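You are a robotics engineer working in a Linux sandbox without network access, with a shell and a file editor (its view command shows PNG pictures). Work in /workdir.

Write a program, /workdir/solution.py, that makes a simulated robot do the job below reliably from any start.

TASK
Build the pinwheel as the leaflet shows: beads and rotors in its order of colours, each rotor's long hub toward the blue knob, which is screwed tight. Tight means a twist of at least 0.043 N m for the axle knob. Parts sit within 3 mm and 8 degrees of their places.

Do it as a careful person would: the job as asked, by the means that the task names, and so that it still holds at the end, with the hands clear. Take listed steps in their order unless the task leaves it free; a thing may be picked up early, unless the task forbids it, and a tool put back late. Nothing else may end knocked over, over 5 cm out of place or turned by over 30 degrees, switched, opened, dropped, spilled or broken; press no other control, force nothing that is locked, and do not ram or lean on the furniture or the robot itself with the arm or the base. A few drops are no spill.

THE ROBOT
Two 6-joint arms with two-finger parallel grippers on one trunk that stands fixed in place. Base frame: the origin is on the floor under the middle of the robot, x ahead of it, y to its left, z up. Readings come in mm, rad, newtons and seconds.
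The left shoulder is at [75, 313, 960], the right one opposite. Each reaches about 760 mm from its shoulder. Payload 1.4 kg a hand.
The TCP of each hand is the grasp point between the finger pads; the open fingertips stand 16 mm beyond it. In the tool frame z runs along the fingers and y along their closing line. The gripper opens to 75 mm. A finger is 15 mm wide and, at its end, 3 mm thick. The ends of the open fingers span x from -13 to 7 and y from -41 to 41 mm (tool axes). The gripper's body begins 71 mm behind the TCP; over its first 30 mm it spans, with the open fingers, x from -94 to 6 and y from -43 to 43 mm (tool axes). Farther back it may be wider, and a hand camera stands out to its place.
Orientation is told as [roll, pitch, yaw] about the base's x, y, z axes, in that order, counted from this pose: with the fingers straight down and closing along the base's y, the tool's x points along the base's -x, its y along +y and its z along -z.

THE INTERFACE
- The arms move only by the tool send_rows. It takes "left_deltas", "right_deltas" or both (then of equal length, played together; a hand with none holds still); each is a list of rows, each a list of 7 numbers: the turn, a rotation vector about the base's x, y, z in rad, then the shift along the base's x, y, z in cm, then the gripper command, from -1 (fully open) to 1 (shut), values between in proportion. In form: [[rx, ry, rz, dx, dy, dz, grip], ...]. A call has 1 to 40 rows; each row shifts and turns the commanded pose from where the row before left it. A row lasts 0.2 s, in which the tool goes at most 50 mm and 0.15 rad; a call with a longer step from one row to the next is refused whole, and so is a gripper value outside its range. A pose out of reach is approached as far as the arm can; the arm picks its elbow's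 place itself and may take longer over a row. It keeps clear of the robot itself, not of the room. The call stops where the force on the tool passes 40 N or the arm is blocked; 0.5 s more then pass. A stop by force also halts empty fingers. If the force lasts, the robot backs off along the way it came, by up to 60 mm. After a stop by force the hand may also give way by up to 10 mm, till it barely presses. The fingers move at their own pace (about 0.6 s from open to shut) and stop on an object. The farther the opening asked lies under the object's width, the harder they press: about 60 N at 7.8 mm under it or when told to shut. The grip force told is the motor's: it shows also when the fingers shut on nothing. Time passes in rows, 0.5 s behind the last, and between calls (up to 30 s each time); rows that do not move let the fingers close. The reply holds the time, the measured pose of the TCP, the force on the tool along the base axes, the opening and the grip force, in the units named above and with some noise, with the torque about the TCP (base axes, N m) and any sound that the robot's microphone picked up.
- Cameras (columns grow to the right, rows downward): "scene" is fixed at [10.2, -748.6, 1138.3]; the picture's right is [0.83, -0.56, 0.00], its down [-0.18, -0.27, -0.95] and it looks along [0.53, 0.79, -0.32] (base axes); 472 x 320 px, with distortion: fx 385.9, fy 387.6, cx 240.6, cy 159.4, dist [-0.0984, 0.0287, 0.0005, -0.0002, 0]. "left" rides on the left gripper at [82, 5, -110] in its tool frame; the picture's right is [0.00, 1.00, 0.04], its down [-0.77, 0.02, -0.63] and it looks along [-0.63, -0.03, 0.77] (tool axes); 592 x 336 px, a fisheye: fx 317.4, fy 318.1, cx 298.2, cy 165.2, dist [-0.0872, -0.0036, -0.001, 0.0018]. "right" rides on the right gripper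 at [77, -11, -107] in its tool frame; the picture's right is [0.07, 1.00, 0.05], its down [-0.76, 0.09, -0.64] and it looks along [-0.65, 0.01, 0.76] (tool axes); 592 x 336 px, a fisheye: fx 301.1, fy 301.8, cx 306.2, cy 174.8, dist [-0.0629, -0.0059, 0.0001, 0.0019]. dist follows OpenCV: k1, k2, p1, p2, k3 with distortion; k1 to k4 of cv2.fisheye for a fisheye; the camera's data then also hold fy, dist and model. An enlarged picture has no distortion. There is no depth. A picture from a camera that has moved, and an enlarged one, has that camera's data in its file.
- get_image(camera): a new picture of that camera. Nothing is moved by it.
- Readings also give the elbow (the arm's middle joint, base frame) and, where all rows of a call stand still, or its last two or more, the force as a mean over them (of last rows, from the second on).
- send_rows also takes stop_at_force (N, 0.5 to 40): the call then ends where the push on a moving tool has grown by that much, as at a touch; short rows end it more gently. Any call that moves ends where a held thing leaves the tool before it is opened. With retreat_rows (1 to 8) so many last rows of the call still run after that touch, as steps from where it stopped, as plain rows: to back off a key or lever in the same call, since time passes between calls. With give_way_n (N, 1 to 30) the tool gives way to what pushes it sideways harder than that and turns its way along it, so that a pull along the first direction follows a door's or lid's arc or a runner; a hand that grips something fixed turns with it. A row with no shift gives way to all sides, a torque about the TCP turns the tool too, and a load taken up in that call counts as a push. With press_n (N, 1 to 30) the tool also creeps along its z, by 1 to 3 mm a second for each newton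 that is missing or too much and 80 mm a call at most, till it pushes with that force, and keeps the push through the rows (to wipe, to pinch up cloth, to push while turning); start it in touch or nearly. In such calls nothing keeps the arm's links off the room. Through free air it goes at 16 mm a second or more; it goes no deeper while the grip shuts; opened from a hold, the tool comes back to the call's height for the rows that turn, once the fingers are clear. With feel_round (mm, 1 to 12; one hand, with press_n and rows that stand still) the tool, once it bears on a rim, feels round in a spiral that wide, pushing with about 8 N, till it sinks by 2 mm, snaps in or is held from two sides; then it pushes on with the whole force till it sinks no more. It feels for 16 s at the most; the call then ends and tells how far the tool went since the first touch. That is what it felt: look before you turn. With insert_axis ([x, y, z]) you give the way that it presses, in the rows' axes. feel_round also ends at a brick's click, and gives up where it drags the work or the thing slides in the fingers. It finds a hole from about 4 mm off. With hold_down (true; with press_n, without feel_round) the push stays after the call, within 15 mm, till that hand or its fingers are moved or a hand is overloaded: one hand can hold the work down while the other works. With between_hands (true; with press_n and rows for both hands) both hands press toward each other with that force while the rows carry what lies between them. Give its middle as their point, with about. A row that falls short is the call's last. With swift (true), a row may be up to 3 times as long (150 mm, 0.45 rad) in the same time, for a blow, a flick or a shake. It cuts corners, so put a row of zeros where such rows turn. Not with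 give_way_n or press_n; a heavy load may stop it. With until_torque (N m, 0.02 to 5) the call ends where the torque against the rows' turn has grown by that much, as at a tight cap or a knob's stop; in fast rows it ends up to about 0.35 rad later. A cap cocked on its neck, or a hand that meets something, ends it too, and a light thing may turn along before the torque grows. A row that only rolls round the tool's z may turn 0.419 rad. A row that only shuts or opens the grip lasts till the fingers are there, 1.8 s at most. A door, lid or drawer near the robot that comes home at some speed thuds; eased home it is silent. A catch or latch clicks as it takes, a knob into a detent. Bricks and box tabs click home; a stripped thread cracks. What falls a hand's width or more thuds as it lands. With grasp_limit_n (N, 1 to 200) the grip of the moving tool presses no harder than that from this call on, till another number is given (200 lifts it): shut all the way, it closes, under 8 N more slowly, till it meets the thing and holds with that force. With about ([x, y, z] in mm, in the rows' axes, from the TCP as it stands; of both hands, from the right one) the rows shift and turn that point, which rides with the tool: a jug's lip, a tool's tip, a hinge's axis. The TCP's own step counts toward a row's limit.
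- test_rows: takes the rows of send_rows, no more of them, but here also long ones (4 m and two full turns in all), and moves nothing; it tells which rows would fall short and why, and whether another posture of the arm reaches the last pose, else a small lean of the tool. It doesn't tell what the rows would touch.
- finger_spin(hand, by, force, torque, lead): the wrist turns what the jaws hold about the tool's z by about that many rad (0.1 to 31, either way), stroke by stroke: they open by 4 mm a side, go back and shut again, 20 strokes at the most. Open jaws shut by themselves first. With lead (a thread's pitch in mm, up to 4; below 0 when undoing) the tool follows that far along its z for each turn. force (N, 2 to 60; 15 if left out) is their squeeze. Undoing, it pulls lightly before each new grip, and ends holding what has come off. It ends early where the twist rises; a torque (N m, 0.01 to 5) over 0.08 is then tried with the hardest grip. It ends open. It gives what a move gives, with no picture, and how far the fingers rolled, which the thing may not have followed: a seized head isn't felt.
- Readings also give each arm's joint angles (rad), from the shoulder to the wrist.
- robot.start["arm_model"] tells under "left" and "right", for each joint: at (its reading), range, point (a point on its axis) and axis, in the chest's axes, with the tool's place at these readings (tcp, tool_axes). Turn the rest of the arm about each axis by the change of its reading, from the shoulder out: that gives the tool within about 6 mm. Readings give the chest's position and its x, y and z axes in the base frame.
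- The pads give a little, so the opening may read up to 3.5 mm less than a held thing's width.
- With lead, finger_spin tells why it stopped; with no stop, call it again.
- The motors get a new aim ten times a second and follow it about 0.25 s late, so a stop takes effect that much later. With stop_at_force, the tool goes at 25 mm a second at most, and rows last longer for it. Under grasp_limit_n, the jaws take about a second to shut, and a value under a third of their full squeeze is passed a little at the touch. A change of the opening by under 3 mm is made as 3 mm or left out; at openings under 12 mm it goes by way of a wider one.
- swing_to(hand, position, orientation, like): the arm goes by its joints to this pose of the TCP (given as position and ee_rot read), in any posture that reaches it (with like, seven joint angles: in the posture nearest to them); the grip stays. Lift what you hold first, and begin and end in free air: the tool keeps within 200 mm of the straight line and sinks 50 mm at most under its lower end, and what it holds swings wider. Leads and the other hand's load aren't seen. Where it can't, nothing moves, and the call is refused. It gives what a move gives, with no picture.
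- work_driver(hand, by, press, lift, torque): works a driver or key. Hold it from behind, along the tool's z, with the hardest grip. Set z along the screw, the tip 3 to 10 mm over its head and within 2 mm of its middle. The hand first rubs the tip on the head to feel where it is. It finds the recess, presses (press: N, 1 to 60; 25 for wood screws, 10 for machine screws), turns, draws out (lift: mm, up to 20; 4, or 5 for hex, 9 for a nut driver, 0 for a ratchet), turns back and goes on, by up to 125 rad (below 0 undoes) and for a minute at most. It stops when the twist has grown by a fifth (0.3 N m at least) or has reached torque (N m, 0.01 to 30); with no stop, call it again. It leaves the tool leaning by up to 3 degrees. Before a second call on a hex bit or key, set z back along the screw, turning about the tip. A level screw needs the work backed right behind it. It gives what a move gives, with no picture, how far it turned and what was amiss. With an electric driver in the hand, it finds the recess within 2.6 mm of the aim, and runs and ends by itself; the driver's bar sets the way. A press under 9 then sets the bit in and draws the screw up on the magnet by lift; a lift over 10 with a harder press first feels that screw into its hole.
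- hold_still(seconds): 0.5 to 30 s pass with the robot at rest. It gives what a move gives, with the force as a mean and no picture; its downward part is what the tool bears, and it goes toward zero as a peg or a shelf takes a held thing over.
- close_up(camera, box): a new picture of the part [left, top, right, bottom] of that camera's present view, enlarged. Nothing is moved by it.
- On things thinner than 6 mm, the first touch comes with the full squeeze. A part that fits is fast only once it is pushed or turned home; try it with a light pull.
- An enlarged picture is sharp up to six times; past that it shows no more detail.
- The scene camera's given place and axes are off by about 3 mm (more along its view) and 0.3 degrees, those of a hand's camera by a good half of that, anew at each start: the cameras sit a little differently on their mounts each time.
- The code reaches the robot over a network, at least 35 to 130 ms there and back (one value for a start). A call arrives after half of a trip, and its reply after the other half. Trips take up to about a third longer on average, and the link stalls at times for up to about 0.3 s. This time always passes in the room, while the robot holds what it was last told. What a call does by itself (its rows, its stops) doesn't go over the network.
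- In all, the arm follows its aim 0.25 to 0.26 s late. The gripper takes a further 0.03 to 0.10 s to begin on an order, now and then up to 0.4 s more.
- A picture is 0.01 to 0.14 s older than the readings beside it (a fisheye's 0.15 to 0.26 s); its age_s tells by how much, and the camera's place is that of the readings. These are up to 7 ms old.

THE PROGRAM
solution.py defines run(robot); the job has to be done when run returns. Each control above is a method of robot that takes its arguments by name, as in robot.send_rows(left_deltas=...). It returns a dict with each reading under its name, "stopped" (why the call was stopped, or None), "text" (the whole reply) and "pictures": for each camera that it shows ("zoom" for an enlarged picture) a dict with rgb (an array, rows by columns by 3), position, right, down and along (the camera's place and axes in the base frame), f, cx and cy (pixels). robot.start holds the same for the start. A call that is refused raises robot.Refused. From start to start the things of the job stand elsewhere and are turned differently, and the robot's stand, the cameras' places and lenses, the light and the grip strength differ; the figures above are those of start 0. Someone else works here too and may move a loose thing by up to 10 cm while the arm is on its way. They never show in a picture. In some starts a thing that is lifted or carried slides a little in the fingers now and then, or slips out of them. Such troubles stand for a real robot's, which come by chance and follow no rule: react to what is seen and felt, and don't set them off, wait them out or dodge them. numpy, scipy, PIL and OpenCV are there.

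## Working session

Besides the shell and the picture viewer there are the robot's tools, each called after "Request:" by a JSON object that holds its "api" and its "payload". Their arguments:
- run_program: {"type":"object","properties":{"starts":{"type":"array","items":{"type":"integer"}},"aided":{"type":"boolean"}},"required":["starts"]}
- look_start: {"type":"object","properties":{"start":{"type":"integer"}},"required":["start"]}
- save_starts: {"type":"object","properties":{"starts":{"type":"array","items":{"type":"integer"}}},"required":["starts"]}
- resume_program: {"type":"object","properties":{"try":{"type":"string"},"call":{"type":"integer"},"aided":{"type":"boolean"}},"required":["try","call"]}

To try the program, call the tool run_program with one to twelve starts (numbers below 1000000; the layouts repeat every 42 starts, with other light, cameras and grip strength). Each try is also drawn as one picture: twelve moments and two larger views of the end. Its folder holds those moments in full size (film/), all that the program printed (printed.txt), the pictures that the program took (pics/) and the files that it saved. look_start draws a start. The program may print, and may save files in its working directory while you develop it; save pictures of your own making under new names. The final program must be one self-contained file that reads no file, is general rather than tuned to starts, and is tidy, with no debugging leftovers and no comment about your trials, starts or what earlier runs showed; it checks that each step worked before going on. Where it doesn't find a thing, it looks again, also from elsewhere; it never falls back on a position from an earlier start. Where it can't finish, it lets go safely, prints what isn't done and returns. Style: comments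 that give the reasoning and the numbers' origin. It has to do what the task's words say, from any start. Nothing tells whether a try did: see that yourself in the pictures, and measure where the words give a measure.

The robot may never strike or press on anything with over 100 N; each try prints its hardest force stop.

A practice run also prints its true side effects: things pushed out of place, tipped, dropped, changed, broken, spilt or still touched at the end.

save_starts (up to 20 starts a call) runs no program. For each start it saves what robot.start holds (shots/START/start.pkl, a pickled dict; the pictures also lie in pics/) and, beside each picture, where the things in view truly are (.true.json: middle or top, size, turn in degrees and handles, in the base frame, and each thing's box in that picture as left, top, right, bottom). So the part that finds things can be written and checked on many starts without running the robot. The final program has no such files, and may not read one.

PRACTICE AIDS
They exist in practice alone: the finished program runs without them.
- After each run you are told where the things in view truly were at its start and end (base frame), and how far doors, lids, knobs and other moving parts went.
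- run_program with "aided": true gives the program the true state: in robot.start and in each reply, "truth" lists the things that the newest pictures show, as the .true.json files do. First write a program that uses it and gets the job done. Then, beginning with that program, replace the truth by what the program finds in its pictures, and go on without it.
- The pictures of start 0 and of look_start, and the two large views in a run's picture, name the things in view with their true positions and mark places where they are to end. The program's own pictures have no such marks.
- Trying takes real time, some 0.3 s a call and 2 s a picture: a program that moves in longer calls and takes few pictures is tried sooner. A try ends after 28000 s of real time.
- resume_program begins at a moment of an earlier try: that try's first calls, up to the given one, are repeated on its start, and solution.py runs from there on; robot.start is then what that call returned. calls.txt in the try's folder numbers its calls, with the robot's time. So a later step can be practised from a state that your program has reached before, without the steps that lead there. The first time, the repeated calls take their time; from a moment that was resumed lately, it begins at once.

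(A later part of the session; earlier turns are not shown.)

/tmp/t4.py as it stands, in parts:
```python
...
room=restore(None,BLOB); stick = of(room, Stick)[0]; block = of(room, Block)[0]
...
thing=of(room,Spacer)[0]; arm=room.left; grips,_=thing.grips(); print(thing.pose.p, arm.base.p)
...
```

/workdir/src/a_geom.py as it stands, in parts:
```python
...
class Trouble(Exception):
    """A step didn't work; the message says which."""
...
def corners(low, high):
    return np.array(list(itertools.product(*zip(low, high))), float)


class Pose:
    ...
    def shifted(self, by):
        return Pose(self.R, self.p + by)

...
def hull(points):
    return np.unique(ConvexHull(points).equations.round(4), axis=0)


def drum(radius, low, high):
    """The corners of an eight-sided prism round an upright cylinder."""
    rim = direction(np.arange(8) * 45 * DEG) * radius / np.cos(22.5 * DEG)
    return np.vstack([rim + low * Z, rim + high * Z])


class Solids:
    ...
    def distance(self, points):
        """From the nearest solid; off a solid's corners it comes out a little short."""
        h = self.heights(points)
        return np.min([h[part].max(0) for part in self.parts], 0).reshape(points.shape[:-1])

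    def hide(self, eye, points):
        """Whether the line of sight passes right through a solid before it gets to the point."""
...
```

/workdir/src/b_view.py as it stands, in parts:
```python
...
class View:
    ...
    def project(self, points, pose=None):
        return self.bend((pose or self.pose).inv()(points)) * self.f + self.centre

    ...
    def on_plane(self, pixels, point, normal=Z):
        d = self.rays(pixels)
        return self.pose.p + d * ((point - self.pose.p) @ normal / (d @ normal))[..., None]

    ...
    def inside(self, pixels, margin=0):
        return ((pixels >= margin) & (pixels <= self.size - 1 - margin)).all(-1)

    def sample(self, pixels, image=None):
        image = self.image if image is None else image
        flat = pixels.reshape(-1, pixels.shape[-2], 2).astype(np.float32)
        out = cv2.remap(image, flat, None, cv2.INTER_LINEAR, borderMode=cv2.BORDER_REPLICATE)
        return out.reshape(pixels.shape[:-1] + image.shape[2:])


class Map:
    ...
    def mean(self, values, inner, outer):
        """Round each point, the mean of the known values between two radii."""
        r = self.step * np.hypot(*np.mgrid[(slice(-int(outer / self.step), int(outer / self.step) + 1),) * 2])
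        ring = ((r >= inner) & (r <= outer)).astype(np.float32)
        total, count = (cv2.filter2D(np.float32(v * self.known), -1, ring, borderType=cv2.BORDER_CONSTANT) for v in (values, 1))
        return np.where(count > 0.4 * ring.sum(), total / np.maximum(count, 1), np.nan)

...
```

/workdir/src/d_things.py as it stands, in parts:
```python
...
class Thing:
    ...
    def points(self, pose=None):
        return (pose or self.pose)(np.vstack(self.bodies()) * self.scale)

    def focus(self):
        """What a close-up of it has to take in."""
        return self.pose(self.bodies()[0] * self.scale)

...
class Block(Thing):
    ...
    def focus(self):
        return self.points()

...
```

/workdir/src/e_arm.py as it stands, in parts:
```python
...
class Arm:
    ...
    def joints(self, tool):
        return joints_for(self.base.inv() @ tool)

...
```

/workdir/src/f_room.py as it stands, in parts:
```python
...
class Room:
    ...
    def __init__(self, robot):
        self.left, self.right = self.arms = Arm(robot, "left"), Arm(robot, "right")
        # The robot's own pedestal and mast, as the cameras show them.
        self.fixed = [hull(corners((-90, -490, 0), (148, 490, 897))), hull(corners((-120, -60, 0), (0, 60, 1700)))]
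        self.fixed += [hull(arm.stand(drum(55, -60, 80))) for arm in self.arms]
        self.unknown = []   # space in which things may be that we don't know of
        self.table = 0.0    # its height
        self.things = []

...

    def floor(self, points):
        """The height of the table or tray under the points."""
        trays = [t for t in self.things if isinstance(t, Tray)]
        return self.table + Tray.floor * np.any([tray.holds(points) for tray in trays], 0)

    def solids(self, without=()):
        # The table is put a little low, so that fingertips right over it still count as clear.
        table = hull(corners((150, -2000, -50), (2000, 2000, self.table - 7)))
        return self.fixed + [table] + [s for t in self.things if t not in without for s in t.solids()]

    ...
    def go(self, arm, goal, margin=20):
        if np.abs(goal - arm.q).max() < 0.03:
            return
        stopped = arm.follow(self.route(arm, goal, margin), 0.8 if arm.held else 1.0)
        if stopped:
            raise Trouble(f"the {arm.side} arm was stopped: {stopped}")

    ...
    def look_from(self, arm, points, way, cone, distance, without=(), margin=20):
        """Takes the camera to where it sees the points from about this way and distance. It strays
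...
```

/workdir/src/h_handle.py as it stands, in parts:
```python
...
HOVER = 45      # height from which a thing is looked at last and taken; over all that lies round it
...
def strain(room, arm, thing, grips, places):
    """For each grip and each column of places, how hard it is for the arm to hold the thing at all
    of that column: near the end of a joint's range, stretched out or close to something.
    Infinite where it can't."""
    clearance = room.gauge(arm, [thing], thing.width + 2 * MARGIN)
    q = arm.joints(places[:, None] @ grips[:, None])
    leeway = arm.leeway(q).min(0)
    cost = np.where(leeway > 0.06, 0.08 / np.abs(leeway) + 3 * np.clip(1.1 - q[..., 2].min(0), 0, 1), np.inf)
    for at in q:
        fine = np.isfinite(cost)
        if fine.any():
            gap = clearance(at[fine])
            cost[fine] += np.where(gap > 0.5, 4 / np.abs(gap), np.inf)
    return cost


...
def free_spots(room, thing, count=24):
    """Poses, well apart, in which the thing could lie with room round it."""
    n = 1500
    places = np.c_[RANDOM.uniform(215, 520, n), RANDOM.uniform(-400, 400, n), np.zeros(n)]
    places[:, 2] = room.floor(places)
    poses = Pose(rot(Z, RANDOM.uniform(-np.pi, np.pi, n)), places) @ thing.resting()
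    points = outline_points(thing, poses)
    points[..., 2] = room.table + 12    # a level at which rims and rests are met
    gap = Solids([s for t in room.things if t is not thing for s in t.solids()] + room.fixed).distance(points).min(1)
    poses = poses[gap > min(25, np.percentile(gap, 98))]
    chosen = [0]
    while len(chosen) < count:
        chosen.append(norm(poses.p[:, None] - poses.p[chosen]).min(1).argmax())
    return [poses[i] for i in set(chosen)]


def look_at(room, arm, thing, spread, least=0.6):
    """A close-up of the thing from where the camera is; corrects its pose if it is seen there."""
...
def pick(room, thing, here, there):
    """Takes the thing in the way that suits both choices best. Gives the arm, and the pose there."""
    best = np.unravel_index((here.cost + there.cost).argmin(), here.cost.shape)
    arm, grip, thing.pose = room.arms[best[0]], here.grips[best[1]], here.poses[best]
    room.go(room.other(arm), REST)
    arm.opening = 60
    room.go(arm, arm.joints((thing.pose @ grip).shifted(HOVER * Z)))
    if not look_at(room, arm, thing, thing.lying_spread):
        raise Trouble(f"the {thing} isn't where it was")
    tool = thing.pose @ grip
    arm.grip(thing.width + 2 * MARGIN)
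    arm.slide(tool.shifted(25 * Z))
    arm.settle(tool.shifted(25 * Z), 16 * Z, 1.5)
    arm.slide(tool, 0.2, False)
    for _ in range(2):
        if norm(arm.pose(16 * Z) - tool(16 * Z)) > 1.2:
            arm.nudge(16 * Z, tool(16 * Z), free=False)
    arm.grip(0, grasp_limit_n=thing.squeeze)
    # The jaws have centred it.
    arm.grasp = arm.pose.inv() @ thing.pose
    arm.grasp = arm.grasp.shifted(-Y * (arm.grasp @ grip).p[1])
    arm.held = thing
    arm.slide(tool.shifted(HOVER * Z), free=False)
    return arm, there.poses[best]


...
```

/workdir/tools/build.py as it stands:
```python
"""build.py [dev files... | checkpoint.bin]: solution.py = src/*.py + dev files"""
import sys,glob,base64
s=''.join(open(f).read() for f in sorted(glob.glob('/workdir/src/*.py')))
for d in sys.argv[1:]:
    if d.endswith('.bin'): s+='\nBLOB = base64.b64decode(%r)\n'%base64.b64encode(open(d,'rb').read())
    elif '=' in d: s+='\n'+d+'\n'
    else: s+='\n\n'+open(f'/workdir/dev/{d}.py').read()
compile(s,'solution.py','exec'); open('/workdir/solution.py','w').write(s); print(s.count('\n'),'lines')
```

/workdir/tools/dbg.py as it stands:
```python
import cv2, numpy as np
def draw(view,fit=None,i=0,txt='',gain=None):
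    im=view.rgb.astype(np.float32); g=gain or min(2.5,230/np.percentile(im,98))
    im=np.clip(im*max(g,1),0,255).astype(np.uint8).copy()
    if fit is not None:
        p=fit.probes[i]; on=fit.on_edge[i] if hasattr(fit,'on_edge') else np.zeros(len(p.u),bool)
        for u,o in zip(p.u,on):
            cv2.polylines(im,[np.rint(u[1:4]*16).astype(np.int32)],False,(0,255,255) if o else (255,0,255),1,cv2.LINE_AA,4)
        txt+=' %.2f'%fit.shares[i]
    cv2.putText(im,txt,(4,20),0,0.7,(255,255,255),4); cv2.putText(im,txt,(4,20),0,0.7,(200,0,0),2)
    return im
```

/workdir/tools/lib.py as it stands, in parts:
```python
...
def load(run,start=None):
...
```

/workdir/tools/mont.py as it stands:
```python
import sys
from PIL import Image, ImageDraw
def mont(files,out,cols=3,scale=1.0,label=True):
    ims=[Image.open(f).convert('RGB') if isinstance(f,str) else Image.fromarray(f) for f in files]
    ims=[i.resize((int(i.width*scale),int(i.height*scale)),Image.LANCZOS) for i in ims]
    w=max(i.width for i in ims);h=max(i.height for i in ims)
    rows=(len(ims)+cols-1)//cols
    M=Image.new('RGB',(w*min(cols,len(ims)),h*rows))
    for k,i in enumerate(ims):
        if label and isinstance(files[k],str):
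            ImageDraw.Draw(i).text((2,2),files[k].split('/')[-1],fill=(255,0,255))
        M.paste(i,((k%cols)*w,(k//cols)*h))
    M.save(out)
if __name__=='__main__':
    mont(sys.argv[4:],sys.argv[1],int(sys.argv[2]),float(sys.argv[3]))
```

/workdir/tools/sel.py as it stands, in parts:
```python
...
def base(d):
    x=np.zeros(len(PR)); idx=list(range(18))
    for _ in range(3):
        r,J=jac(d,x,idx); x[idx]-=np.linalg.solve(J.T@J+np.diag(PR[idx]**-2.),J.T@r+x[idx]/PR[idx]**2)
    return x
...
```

View /workdir/v/a.png

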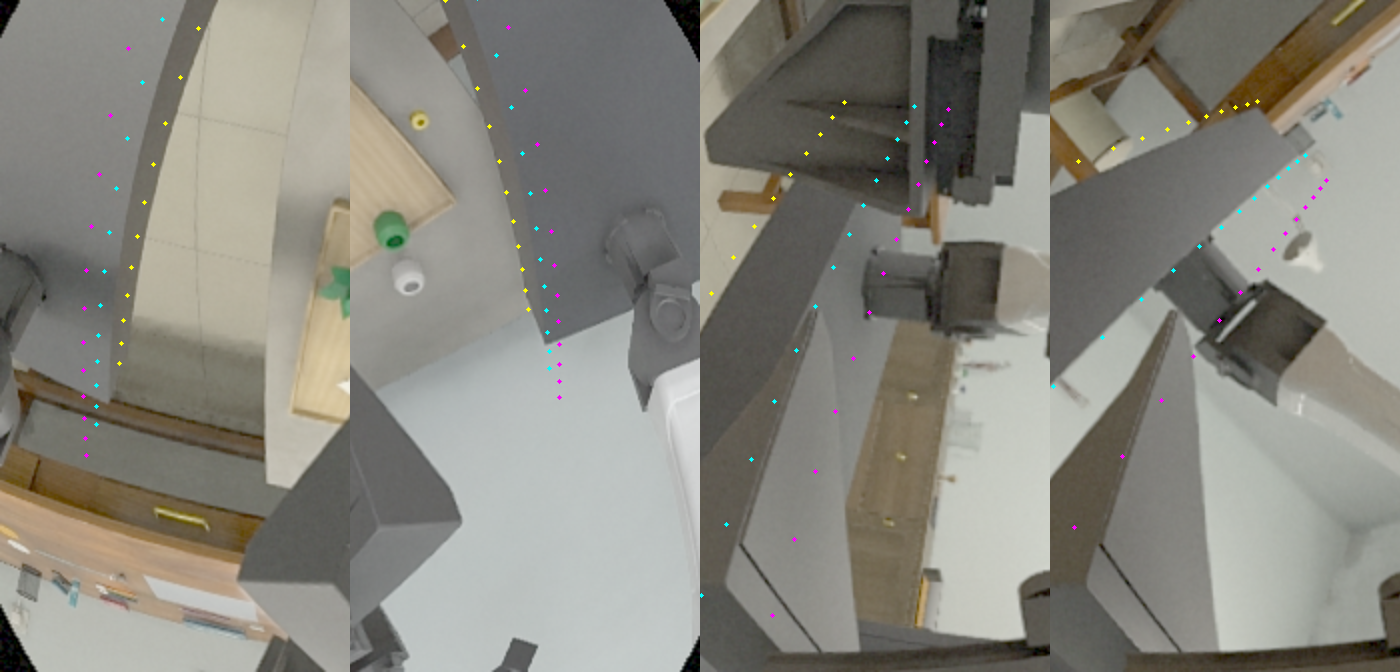

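```bash
cd /workdir && python3 - <<'E'
s=open('/workdir/src/f_room.py').read()
a=s.index("        # The robot's own pedestal"); b=s.index("        self.unknown = []")
s=s[:a]+s[b:]
s=s.replace('''    def floor(self, points):''','''    def frame(self):
        """The robot's own beam, mast and shoulders, as the cameras show them."""
        middle = (self.left.base.p + self.right.base.p) / 2
        return ([hull(middle + corners((-160, -450, -900), (86, 450, -62))), hull(middle + corners((-190, -60, -70), (-72, 60, 800)))]
                + [hull(arm.base(drum(55, -65, 80))) for arm in self.arms])

    def all(self, kind):
        return [thing for thing in self.things if isinstance(thing, kind)]

    def floor(self, points):''')
s=s.replace('''        trays = [t for t in self.things if isinstance(t, Tray)]
''','').replace("for tray in trays]","for tray in self.all(Tray)]").replace("self.fixed + [table]","self.frame() + [table]")
open('/workdir/src/f_room.py','w').write(s)
s=open('/workdir/src/h_handle.py').read()
s=s.replace('''            cost[fine] += np.where(gap > 0.5, 4 / np.abs(gap), np.inf)''','''            # The balls stand up to 4 mm proud of the real hand, so a slight overlap is a last resort.
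            cost[fine] += np.where(gap > -4, 4 / np.maximum(gap, 1) + 3 * np.maximum(1 - gap, 0), np.inf)''')
s=s.replace('''    gap = Solids([s for t in room.things if t is not thing for s in t.solids()] + room.fixed).distance(points).min(1)
''','''    gap = Solids([s for t in room.things if t is not thing for s in t.solids()]).distance(points).min(1)
    # The table's edge isn't known, but there is table all over between the trays.
    table = Solids([hull(np.vstack([t.points() for t in room.all((Tray, Foot))]))])
    gap[table.distance(points).max(1) > 0] = -100
''')
open('/workdir/src/h_handle.py','w').write(s)
E
python3 tools/build.py hooks aid e2 e3 e6 runs/019_start1/cp_block.bin 'Arm.load=np.zeros(6)'; python3 /tmp/t4.py | sed -n '/yellow/,+2p;/----/,+13p'
```

```text
1565 lines
yellow spacer
[[28.2 30.2 16.1 15.3 15.  13.8  inf  inf  inf 19.   inf  inf]
 [ inf  inf  inf  inf  inf  inf  inf  inf  inf  inf 18.5  inf]]
yellow spacer
[[0.7 0.6 0.5 0.5 0.5 0.5 0.5 0.5 0.6 0.7 0.7 0.8]
 [inf inf inf inf inf inf inf inf 2.2 0.9 0.9 1.3]]
----
[199.5 194.8 744.9] [ 70.5 300.  917.9]
0 -32 [-61.  39. 126.  45.  13.  24.] 0.83 -2.4 [166.3 134.3 824.3] 22.0
0 -26 [-60.  34. 131.  39.  11.  26.] 0.77 -2.7 [165.9 142.2 829.7] 22.0
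0 -20 [-55.  30. 134.  36.   7.  23.] 0.72 -2.7 [227.2 162.8 770.2] 8.0
0 -14 [-53.  24. 139.  30.   5.  25.] 0.63 -2.3 [216.9 197.2 766.4] 5.0
0 -7 [-51.  18. 145.  24.   2.  28.] 0.52 -2.4 [216.5 198.9 765.9] 5.0
0 0 [-30.  12. 152.  17.  -1. -42.] 0.4 -2.2 [212.2 215.6 765.1] 5.0
0 10 [-42.   5. 159.   9.  -6.  26.] 0.28 -4.0 [162.5 292.7 863. ] 20.0
0 20 [-35.  -1. 165.   5. -17.  52.] 0.17 -6.0 [162.6 213.  842.4] 22.0
0 28 [-26.  -3. 169.   1. -25.  59.] 0.11 -6.6 [162.  225.4 839.3] 22.0
0 35 [-18.  13. 153.  28. -33. 114.] 0.09 -3.6 [165.1 209.  871.7] 22.0
0 41 [-10.   6. 166.   8. -41.  88.] 0.16 -5.4 [218.3 203.9 763. ] 5.0
0 46 [ -4.  11. 165.  10. -46.  96.] 0.18 -5.8 [218.4 205.  762.1] 5.0
```

Request:
{"api": "resume_program", "payload": {"try": "019_start1", "call": 234, "aided": true}}

```text
start 1: the program ran to its end; ended at 453 s after 3 calls; force stops 0; side effects: none; picture: runs/021_start1/film.png
truly, at the start (base frame, mm): pinwheel foot middle [411.0, -30.0, 757.0], turned -44.0 degrees; square stick middle [382.0, 133.0, 757.0], turned 93.0 degrees; axle block middle [382.0, 176.0, 762.0], turned -76.0 degrees; pinwheel rotor middle [527.0, -226.0, 760.0], turned 8.0 degrees; large bead middle [407.0, 261.0, 761.0], turned -143.0 degrees; pinwheel rotor middle [446.0, -392.0, 760.0], turned -55.0 degrees; large bead middle [283.0, 374.0, 756.0], turned 47.0 degrees; pinwheel rotor middle [361.0, -264.0, 760.0], turned -94.0 degrees; large bead middle [277.0, 292.0, 761.0], turned 120.0 degrees; axle spacer middle [209.0, 195.0, 746.0], turned 92.0 degrees; axle spacer middle [350.0, 224.0, 751.0], turned 178.0 degrees; axle knob middle [514.0, -351.0, 754.0], turned -178.0 degrees; stick parts tray middle [369.0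, 200.0, 752.0], turned -76.0 degrees; rotor tray middle [486.0, -308.0, 749.0], turned -79.0 degrees; pinwheel leaflet middle [713.0, 53.0, 874.0], turned -73.0 degrees
truly, at the end (base frame, mm): pinwheel foot middle [411.0, -30.0, 757.0], turned -44.0 degrees; square stick middle [411.0, -31.0, 842.0], turned 46.0 degrees; axle block middle [374.0, -70.0, 932.0], turned -44.0 degrees; pinwheel rotor middle [527.0, -226.0, 760.0], turned 8.0 degrees; large bead middle [412.0, -30.0, 788.0], turned -114.0 degrees; pinwheel rotor middle [446.0, -392.0, 760.0], turned -55.0 degrees; large bead middle [412.0, -31.0, 818.0], turned -103.0 degrees; pinwheel rotor middle [361.0, -264.0, 760.0], turned -94.0 degrees; large bead middle [412.0, -31.0, 847.0], turned 158.0 degrees; axle spacer middle [209.0, 195.0, 746.0], turned 92.0 degrees; axle spacer middle [350.0, 224.0, 751.0], turned 178.0 degrees; axle knob middle [514.0, -351.0, 754.0], turned -178.0 degrees; stick parts tray middle [369.0, 200.0, 752.0], turned -76.0 degrees; rotor tray middle [486.0, -308.0, 749.0], turned -79.0 degrees
Traceback (most recent call last):
  File "solution.py", line 1550, in run
    arm = fetch(room, thing, places)
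  File "solution.py", line 1272, in fetch
    put(room, *pick(room, thing, here, spot))
               ~~~~^^^^^^^^^^^^^^^^^^^^^^^^^
  File "solution.py", line 1539, in pick
    r = _pick(*a); arm = r[0]; g = arm.grasp.inv(); say('picked', arm.held, arm.side, g.p, g.z, 'w', arm.width, round(arm.held.width, 1)); return r
  File "solution.py", line 1231, in pick
    raise Trouble(f"the {thing} isn't where it was")
<run_path>.Trouble: the yellow spacer isn't where it was
```

```bash
cd /workdir && head -c -2400 runs/021_start1/printed.txt | grep -v press
```

```text
(no output)
```

```bash
cd /workdir && python3 tools/mont.py v/a.png 2 0.8 runs/021_start1/f0*.jpg runs/021_start1/film/11*
```

```text
(no output)
```

View /workdir/v/a.png

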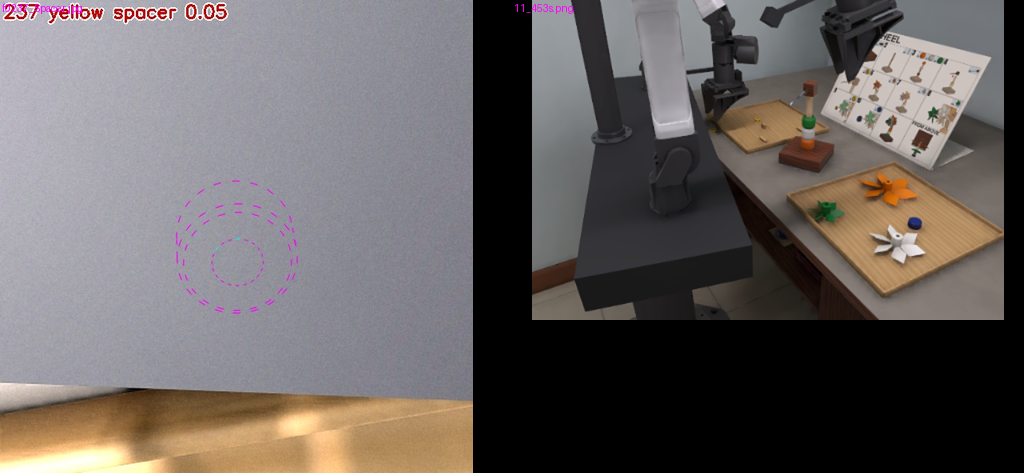

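```bash
cd /workdir && python3 - <<'E'
s=open('/workdir/src/h_handle.py').read()
s=s.replace('''    room.go(arm, arm.joints((thing.pose @ grip).shifted(HOVER * Z)))
    if not look_at(room, arm, thing, thing.lying_spread):
        raise Trouble(f"the {thing} isn't where it was")
    tool = thing.pose @ grip
''','''    hover = (thing.pose @ grip).shifted(HOVER * Z)
    hidden = Solids(room.solids([thing])).hide((hover @ arm.mount).p, thing.focus()).mean() > 0.3
    if hidden:
        room.look_from(arm, thing.focus(), Z, 0.25, 170, [thing])
    else:
        room.go(arm, arm.joints(hover))
    if not look_at(room, arm, thing, thing.lying_spread):
        raise Trouble(f"the {thing} isn't where it was")
    tool = thing.pose @ grip
    if hidden:
        room.go(arm, arm.joints(tool.shifted(HOVER * Z)))
''')
open('/workdir/src/h_handle.py','w').write(s)
E
python3 tools/build.py hooks aid e2 e3 e6 runs/019_start1/cp_block.bin 'Arm.load=np.zeros(6)'
```

```text
1572 lines
```

Request:
{"api": "resume_program", "payload": {"try": "019_start1", "call": 234, "aided": true}}

```text
start 1: the program ran to its end; ended at 453 s after 3 calls; force stops 0; side effects: none; picture: runs/022_start1/film.png
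truly, at the start (base frame, mm): pinwheel foot middle [411.0, -30.0, 757.0], turned -44.0 degrees; square stick middle [382.0, 133.0, 757.0], turned 93.0 degrees; axle block middle [382.0, 176.0, 762.0], turned -76.0 degrees; pinwheel rotor middle [527.0, -226.0, 760.0], turned 8.0 degrees; large bead middle [407.0, 261.0, 761.0], turned -143.0 degrees; pinwheel rotor middle [446.0, -392.0, 760.0], turned -55.0 degrees; large bead middle [283.0, 374.0, 756.0], turned 47.0 degrees; pinwheel rotor middle [361.0, -264.0, 760.0], turned -94.0 degrees; large bead middle [277.0, 292.0, 761.0], turned 120.0 degrees; axle spacer middle [209.0, 195.0, 746.0], turned 92.0 degrees; axle spacer middle [350.0, 224.0, 751.0], turned 178.0 degrees; axle knob middle [514.0, -351.0, 754.0], turned -178.0 degrees; stick parts tray middle [369.0, 200.0, 752.0], turned -76.0 degrees; rotor tray middle [486.0, -308.0, 749.0], turned -79.0 degrees; pinwheel leaflet middle [713.0, 53.0, 874.0], turned -73.0 degrees
truly, at the end (base frame, mm): pinwheel foot middle [411.0, -30.0, 757.0], turned -44.0 degrees; square stick middle [411.0, -31.0, 842.0], turned 46.0 degrees; axle block middle [374.0, -70.0, 932.0], turned -44.0 degrees; pinwheel rotor middle [527.0, -226.0, 760.0], turned 8.0 degrees; large bead middle [412.0, -30.0, 788.0], turned -114.0 degrees; pinwheel rotor middle [446.0, -392.0, 760.0], turned -55.0 degrees; large bead middle [412.0, -31.0, 818.0], turned -103.0 degrees; pinwheel rotor middle [361.0, -264.0, 760.0], turned -94.0 degrees; large bead middle [412.0, -31.0, 847.0], turned 158.0 degrees; axle spacer middle [209.0, 195.0, 746.0], turned 92.0 degrees; axle spacer middle [350.0, 224.0, 751.0], turned 178.0 degrees; axle knob middle [514.0, -351.0, 754.0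], turned -178.0 degrees; stick parts tray middle [369.0, 200.0, 752.0], turned -76.0 degrees; rotor tray middle [486.0, -308.0, 749.0], turned -79.0 degrees
Traceback (most recent call last):
  File "solution.py", line 1557, in run
    arm = fetch(room, thing, places)
  File "solution.py", line 1279, in fetch
    put(room, *pick(room, thing, here, spot))
               ~~~~^^^^^^^^^^^^^^^^^^^^^^^^^
  File "solution.py", line 1546, in pick
    r = _pick(*a); arm = r[0]; g = arm.grasp.inv(); say('picked', arm.held, arm.side, g.p, g.z, 'w', arm.width, round(arm.held.width, 1)); return r
  File "solution.py", line 1236, in pick
    raise Trouble(f"the {thing} isn't where it was")
<run_path>.Trouble: the yellow spacer isn't where it was
```

```bash
cd /workdir && head -c -2400 runs/022_start1/printed.txt | grep -v press
```

```text
(no output)
```

```bash
cd /workdir && cat > /tmp/t5.py <<'E'
exec(open('/workdir/tools/lib.py').read())
room,V,L=load('022_start1'); v=V[-1]; print(v.pose.p, room.left.base.p, room.right.base.p)
print(v.on_plane([[100,484],[500,497]],854*Z), v.on_plane([[300,300]],854*Z),v.on_plane([[300,300]],750*Z))
print(Solids(room.frame()).hide(v.pose.p,np.array([[199.5,194.8,750.]])))
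E
python3 /tmp/t5.py
```

```text
pictures 2 views 1
[119.62 181.25 917.77] [ 70.45 299.98 917.94] [  50.72 -299.97  920.47]
[[158.33 178.62 854.  ]
 [158.05 195.81 854.  ]] [[149.29 186.41 854.  ]] [[197.67 194.82 750.  ]]
[False]
```

```bash
cd /workdir && cat > /tmp/t5.py <<'E'
exec(open('/workdir/tools/lib.py').read())
for r in ('011_start1','011_start3','011_start6','013_start1','013_start3','013_start6'):
    room,V,L=load(r); print(r,[(a.stand.p,a.base.p) for a in room.arms],[t[2] for t in L['things'] if 'foot' in t[0]],[t['centre'] for t in V[3].truth if 'foot' in t['name']])
    for v in V:
        if v.lens=='fisheye' and v.pose.p[2]>1100 and v.inside(v.project(np.array([160,-np.sign(v.pose.p[1])*200,854]))):
            xs=np.arange(120,200,.5); p=np.c_[xs,0*xs-np.sign(v.pose.p[1])*200,0*xs+856]; b=np.log(v.sample(v.project(p)[None])[0].sum(1)+5); d=np.diff(ndimage.gaussian_filter1d(b,1))
            print('   ',v.n,v.pose.p,xs[d.argmin()],xs[d.argmax()])
E
python3 /tmp/t5.py
```

```text
011_start1 [(array([ 60. , 300.2, 919.1]), array([ 70.76, 300.07, 917.86])), (array([  60. , -299.8,  919.1]), array([  50.44, -300.07,  920.56]))] [array([404.19, -27.48, 775.76])] [[411.0, -30.0, 757.0]]
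    2 [ 210.65  196.44 1153.14] 182.5 187.0
    5 [ 211.43 -209.21 1153.88] 133.0 176.5
    63 [ 252.93  123.36 1144.12] 157.5 175.0
    70 [ 233.08 -127.68 1140.48] 165.0 167.5
011_start3 [(array([ 60.01, 299.92, 919.1 ]), array([ 58.58, 299.68, 919.54])), (array([  60.19, -300.08,  919.1 ]), array([  61.82, -300.11,  918.55]))] [array([524.84, -77.21, 776.76])] [[527.0, -79.0, 762.0]]
    2 [ 203.44  204.79 1155.55] 182.5 167.5
    5 [ 213.92 -209.52 1152.56] 133.5 165.0
    63 [ 234.53  128.68 1143.57] 159.5 173.5
    70 [ 246.61 -129.78 1142.21] 147.5 176.0
011_start6 [(array([ 60. , 300.1, 919.1]), array([ 71.13, 304.29, 916.21])), (array([  60. , -299.9,  919.1]), array([  48.55, -305.06,  922.25]))] [array([ 550.21, -160.37,  763.6 ])] [[553.0, -158.0, 747.0]]
    2 [ 215.26  202.22 1154.82] 145.5 153.5
    5 [ 214.76 -196.32 1152.2 ] 132.5 148.5
    57 [ 261.94  127.09 1138.84] 161.5 178.5
    64 [ 231.12 -119.71 1141.18] 168.0 171.5
013_start1 [(array([ 60. , 300.2, 919.1]), array([ 70.45, 299.98, 917.94])), (array([  60. , -299.8,  919.1]), array([  50.72, -299.97,  920.47]))] [array([404.22, -27.76, 775.87])] [[411.0, -30.0, 757.0]]
    2 [ 211.06  195.74 1153.13] 183.0 187.0
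    5 [ 211.03 -209.11 1153.98] 135.5 176.5
013_start3 [(array([ 60.01, 299.92, 919.1 ]), array([ 58.53, 299.74, 919.21])), (array([  60.19, -300.08,  919.1 ]), array([  61.87, -300.18,  918.88]))] [array([524.84, -77.25, 777.2 ])] [[527.0, -79.0, 762.0]]
    2 [ 203.44  204.79 1155.55] 182.5 167.5
    5 [ 213.52 -209.72 1152.97] 182.5 165.0
013_start6 [(array([ 60. , 300.1, 919.1]), array([ 70.76, 304.5 , 917.01])), (array([  60. , -299.9,  919.1]), array([  48.88, -305.26,  921.42]))] [array([ 550.7 , -161.08,  763.07])] [[553.0, -158.0, 747.0]]
    2 [ 215.26  202.22 1154.82] 145.5 153.5
    5 [ 214.66 -196.93 1151.8 ] 128.5 148.5
```

```bash
cd /workdir && sed -i 's/middle = (self.left.base.p + self.right.base.p) \/ 2/middle = (self.left.stand.p + self.right.stand.p) \/ 2/; s/(86, 450, -62)/(102, 450, -62)/' src/f_room.py && python3 tools/build.py hooks aid e2 e3 e6 runs/019_start1/cp_block.bin 'Arm.load=np.zeros(6)'; python3 /tmp/t4.py | sed -n '/yellow/,+2p' | head -3
```

```text
1572 lines
yellow spacer
[[ inf  inf  inf  inf 18.5 13.9  inf  inf  inf  inf  inf  inf]
 [ inf  inf  inf  inf  inf  inf  inf  inf  inf  inf  inf  inf]]
```

Request:
{"api": "resume_program", "payload": {"try": "019_start1", "call": 234, "aided": true}}

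```text
start 1: the program ran to its end; ended at 803 s after 173 calls; force stops 0; side effects: pinwheel green on the floor; picture: runs/023_start1/film.png
truly, at the start (base frame, mm): pinwheel foot middle [411.0, -30.0, 757.0], turned -44.0 degrees; square stick middle [382.0, 133.0, 757.0], turned 93.0 degrees; axle block middle [382.0, 176.0, 762.0], turned -76.0 degrees; pinwheel rotor middle [527.0, -226.0, 760.0], turned 8.0 degrees; large bead middle [407.0, 261.0, 761.0], turned -143.0 degrees; pinwheel rotor middle [446.0, -392.0, 760.0], turned -55.0 degrees; large bead middle [283.0, 374.0, 756.0], turned 47.0 degrees; pinwheel rotor middle [361.0, -264.0, 760.0], turned -94.0 degrees; large bead middle [277.0, 292.0, 761.0], turned 120.0 degrees; axle spacer middle [209.0, 195.0, 746.0], turned 92.0 degrees; axle spacer middle [350.0, 224.0, 751.0], turned 178.0 degrees; axle knob middle [514.0, -351.0, 754.0], turned -178.0 degrees; stick parts tray middle [369.0, 200.0, 752.0], turned -76.0 degrees; rotor tray middle [486.0, -308.0, 749.0], turned -79.0 degrees; pinwheel leaflet middle [713.0, 53.0, 874.0], turned -73.0 degrees
truly, at the end (base frame, mm): pinwheel foot middle [411.0, -30.0, 757.0], turned -44.0 degrees; square stick middle [411.0, -32.0, 842.0], turned 46.0 degrees; axle block middle [374.0, -72.0, 931.0], turned -44.0 degrees; pinwheel rotor middle [382.0, -63.0, 934.0], turned -43.0 degrees; large bead middle [411.0, -31.0, 788.0], turned -112.0 degrees; pinwheel rotor middle [364.0, -82.0, 933.0], turned 138.0 degrees; large bead middle [410.0, -32.0, 818.0], turned -96.0 degrees; pinwheel rotor middle [-85.0, -832.0, 15.0], turned 10.0 degrees; large bead middle [411.0, -31.0, 847.0], turned 169.0 degrees;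 axle spacer middle [308.0, 156.0, 751.0], turned 178.0 degrees; axle knob middle [514.0, -351.0, 754.0], turned -178.0 degrees; stick parts tray middle [369.0, 200.0, 752.0], turned -76.0 degrees; rotor tray middle [486.0, -308.0, 749.0], turned -79.0 degrees; pinwheel leaflet middle [713.0, 53.0, 874.0], turned -73.0 degrees
5  0.4  1.4] [70. 47.] 155
[357  699]   view 160 [-7. 97. 22.] 259 tgt [ 0.1 -0.6 -3.1] [ 0.6 -0.5 -0.2] 0.75 16
[357  699]   held [0.9 1.  4.8] [-0.7  0.6  0.8] [15. 57. 76.] 229
[359  702]   view 160 [-26.  88.  40.] 240 tgt [ 0.4 -0.6 -1. ] [ 1.1 -1.1 -0.8] 0.95 21
[359  702]   held [0.9 1.  4.8] [-0.6  0.6  0.6] [17. 53. 76. 35.] 301
[363  706] at [ 0.  -0.   2.4] [-0.1  0.1  0.1]
[364  708] in [-1.4 -0.8 -4.2] [ 0.2  1.1 -0.4]
[365  708]   glance [0.9 0.1 4.8] [-1.6  1.5  0.7] 0.56
[365  708] [(' foot', [411.0, -30.0, 757.0], -44.0, 0), ('block', [376.0, -68.0, 932.0], -43.0, 91)]
[367  717] pushed -68.82769283951781 -68.82769283951781 [ -2.1  -0.5 -67.7] [ 0.1  0.4 -0.1]
[370  722] [(' foot', [411.0, -30.0, 757.0], -44.0, 0), ('block', [373.0, -70.0, 931.0], -44.0, 92)]
[370  722] CHECKPOINT a43
[380  739] picked green rotor right [ 4.1 -0.  30.9] [-0.4  0.  -0.9] w 17.9 19.7
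[383  751] over [ 21. -35. 159.  -6.  23. -11.] [-6.  -5.5  0.2] [0.2 0.3 0.2]
[385  756]   view 161 [-9. 68. 73.] 238 tgt [ 0.3 -1.4 -1.5] [ 0.2 -0.2 -0.3] 0.65 17
[387  760]   view 161 [-16.  86.  48.] 208 tgt [ 0.7 -1.  -2.6] [ 0.7 -0.6 -0.5] 0.79 14
[389  766]   view 161 [-35.  89. -30.] 220 tgt [-0.2 -4.1 -1.6] [ 0.7 -0.6  0.4] 0.6 16
[391  769]   view 161 [ -7.  96. -25.] 226 tgt [-1.4 -2.1 -3. ] [ 0.3 -0.3  0.1] 0.8 8
[391  769]   held [1.8 0.8 7. ] [-0.2  0.2  0.5] [74. 75.] 151
[397  776] at [-1.3  0.1  3.1] [-0.1  0.1 -0.2]
[398  778] in [-0.9 -0.5 -3.7] [ 0.2  0.9 -0.5]
[399  778]   glance [-0.4 -1.1 -1.3] [ 0.1 -0.1 -0.6] 0.62
[399  778] [(' foot', [411.0, -30.0, 757.0], -44.0, 0), ('block', [376.0, -68.0, 932.0], -44.0, 91)]
[401  789] pushed -43.1527443758647 -43.1527443758647 [  2.    0.3 -45.3] [ 0.1 -0.3  0.2]
[402  790] SOUND heard: thud
[403  793] SOUND heard: thud
[404  793] [(' foot', [411.0, -30.0, 757.0], -44.0, 0), ('block', [374.0, -72.0, 931.0], -44.0, 92)]
[404  793] CHECKPOINT a18
Traceback (most recent call last):
  File "solution.py", line 1557, in run
    arm = fetch(room, thing, places)
  File "solution.py", line 1283, in fetch
    return pick(room, thing, here, there)[0]
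           ~~~~^^^^^^^^^^^^^^^^^^^^^^^^^^
  File "solution.py", line 1546, in pick
    r = _pick(*a); arm = r[0]; g = arm.grasp.inv(); say('picked', arm.held, arm.side, g.p, g.z, 'w', arm.width, round(arm.held.width, 1)); return r
  File "solution.py", line 1236, in pick
    raise Trouble(f"the {thing} isn't where it was")
<run_path>.Trouble: the yellow spacer isn't where it was
```

```bash
cd /workdir && head -c -2400 runs/023_start1/printed.txt | grep -v press
```

```text
[243  464] picked yellow spacer left [ 0.2 -0.  16.9] [ 0. -0. -1.] w 14.4 15.7
[257  491] picked yellow spacer right [ 4.  -0.  18.7] [-0.3  0.  -0.9] w 14.8 15.7
[261  503] over [ 21. -31. 163. -19.  24.  -9.] [-5.6 -5.9 -1.1] [-0.1  0.6  0.2]
[263  507]   view 282 [-7. 79. 61.] 166 tgt [ 2.3 -5.7 -4.9] [ 0.6 -0.6 -0.6] 0.93 27
[265  513]   view 282 [ -7.  99. -13.] 167 tgt [-0.7  0.7 -1.4] [ 1.2 -1.1  0.3] 0.83 23
[265  513]   held [0.2 0.3 4.3] [-0.9  0.9  1.2] [100.  38.] 127
[267  518]   view 282 [ 14.  92. -38.] 155 tgt [3.4 2.  0.2] [ 0.7 -0.7  0.8] 0.83 24
[267  518]   held [0.3 0.4 4.3] [-0.8  0.8  1.3] [97. 38. 19.] 192
[269  523]   view 282 [39. 68. 62.] 202 tgt [-0.4 -2.8 -3.4] [ 0.2 -0.1 -0.4] 1.0 25
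[269  523]   held [0.2 0.4 4.3] [-0.8  0.8  1.4] [100.  41.  22.  19.] 256
[275  529] at [ 1.2 -0.   2.2] [ 0.1 -0.2  0. ]
[276  531] in [-0.9  1.5 -4. ] [ 0.8  0.8 -0.4]
[277  531]   glance [ 0.2 -1.2  1.2] [-0.4  0.4  1. ] 0.83
[277  531] [(' foot', [411.0, -30.0, 757.0], -44.0, 0), ('block', [376.0, -67.0, 933.0], -44.0, 91)]
[279  545] pushed -103.53736471881028 -103.53736471881028 [  -0.7    0.2 -103.8] [ 0.2  0.1 -0.3]
[282  550] [(' foot', [411.0, -30.0, 757.0], -44.0, 0), ('block', [373.0, -70.0, 931.0], -44.0, 92)]
[282  550] CHECKPOINT a93
[292  568] picked orange rotor right [ 5.5  0.  29.6] [-0.4 -0.  -0.9] w 18.3 19.7
[299  583] over [ 22. -34. 159.  -6.  22. -11.] [-5.8 -6.1 -0.5] [0.1 0.1 0.1]
[301  586]   view 216 [-25.  72.  65.] 204 tgt [ 1.6 -4.6 -4.8] [ 0.6 -0.6 -0.6] 1.0 23
[303  593]   view 216 [-41.  90. -14.] 215 tgt [-0.  -0.6 -2.1] [ 1.  -1.   0.2] 0.88 25
[303  593]   held [0.9 0.1 5.8] [-1.4  1.3 -0. ] [37. 81.] 146
[305  598]   view 216 [ 10.  99. -11.] 198 tgt [ 3.4 -0.7  0.3] [ 1.2 -1.1  0.4] 0.62 25
[305  598]   held [0.9 0.1 5.8] [-1.4  1.3 -0. ] [37. 81.] 146
[307  601]   view 216 [  5.  93. -36.] 273 tgt [-1.9  0.2 -3.1] [ 0.9 -0.9  0.6] 0.85 24
[307  601]   held [1.1 0.6 6. ] [-0.6  0.6 -0.7] [44. 23. 70.] 225
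[313  607] at [-0.3  1.1  2.2] [ 0.  -0.  -0.1]
[314  608] in [-1.1  1.8 -3.9] [ 0.6  0.9 -0.4]
[315  608]   glance [ 1.2 -0.3  4. ] [-0.7  0.6 -0.9] 0.38
[315  608] [(' foot', [411.0, -30.0, 757.0], -44.0, 0), ('block', [374.0, -68.0, 932.0], -44.0, 91)]
[317  620] pushed -94.50264130317092 -94.50264130317092 [ -0.4   0.2 -94.5] [-0.4  0.1 -0.1]
[320  625] [(' foot', [411.0, -30.0, 757.0], -44.0, 0), ('block', [373.0, -70.0, 931.0], -44.0, 92)]
[320  625] CHECKPOINT a68
[330  643] picked white rotor right [ 5.2  0.  30.4] [-0.4  0.  -0.9] w 18.3 19.7
[334  657] over [ 21. -35. 159.  -6.  23. -11.] [-5.2 -6.6  0.3] [ 0.1  0.1 -0.3]
[336  661]   view 159 [-21.  72.  66.] 228 tgt [ 1.2 -4.7 -4.1] [ 0.7 -0.6 -0.8] 1.0 22
[338  668]   view 159 [-22.  97. -12.] 194 tgt [-1.9 -0.4 -4.6] [ 0.2 -0.2 -0. ] 0.59 23
[340  671]   view 159 [-18.  91. -38.] 263 tgt [-1.8 -2.  -1.5] [ 1.  -0.9  0.7] 0.83 22
[340  671]   held [0.9 1.1 5.3] [-1.   0.9 -0.5] [15. 72.] 155
[342  678]   view 159 [22. 71. 67.] 233 tgt [ 0.4  0.5 -2. ] [ 0.2 -0.2 -0.5] 0.85 13
[342  678]   held [0.9 1.2 5.2] [-1.3  1.2  0.2] [18. 72. 34.] 234
[348  684] at [0.9 0.3 2.6] [ 0.1 -0.2  0. ]
[349  685] in [-4.1 -1.1 -3.1] [ 0.4  1.4 -0.7]
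[350  685]   glance [-0.4 -2.6  1.1] [-0.5  0.5  0.6] 0.51
[350  685] [(' foot', [411.0, -30.0, 757.0], -44.0, 0), ('block', [373.0, -70.0, 931.0], -44.0, 92)]
[353  690]   view 160 [ 1. 86. 50.] 218 tgt [ 0.2 -2.  -2.1] [ 0.7 -0.6 -0.7] 0.88 17
[355  695]   view 160 [52. 35. 78.] 211 tgt [ 2.1 -1.3 -0.4] [ 0.  -0.   0.2] 0.95 20
[355  695]   held [1.6 1.6 6.1] [-0.5  0.4  1.4] [70. 47.] 155
[357  699]   view 160 [-7. 97. 22.] 259 tgt [ 0.1 -0.6 -3.1] [ 0.6 -0.5 -
```

```bash
cd /workdir && python3 tools/mont.py v/a.png 4 0.6 runs/023_start1/f0{263,265}_Block.jpg runs/023_start1/f0{263,265}_Spacer.jpg runs/023_start1/f0{301,303}_Block.jpg runs/023_start1/f0{301,303}_Rotor.jpg runs/023_start1/f0{387,391,399}_Rotor.jpg runs/023_start1/f0391_Block.jpg
```

```text
(no output)
```

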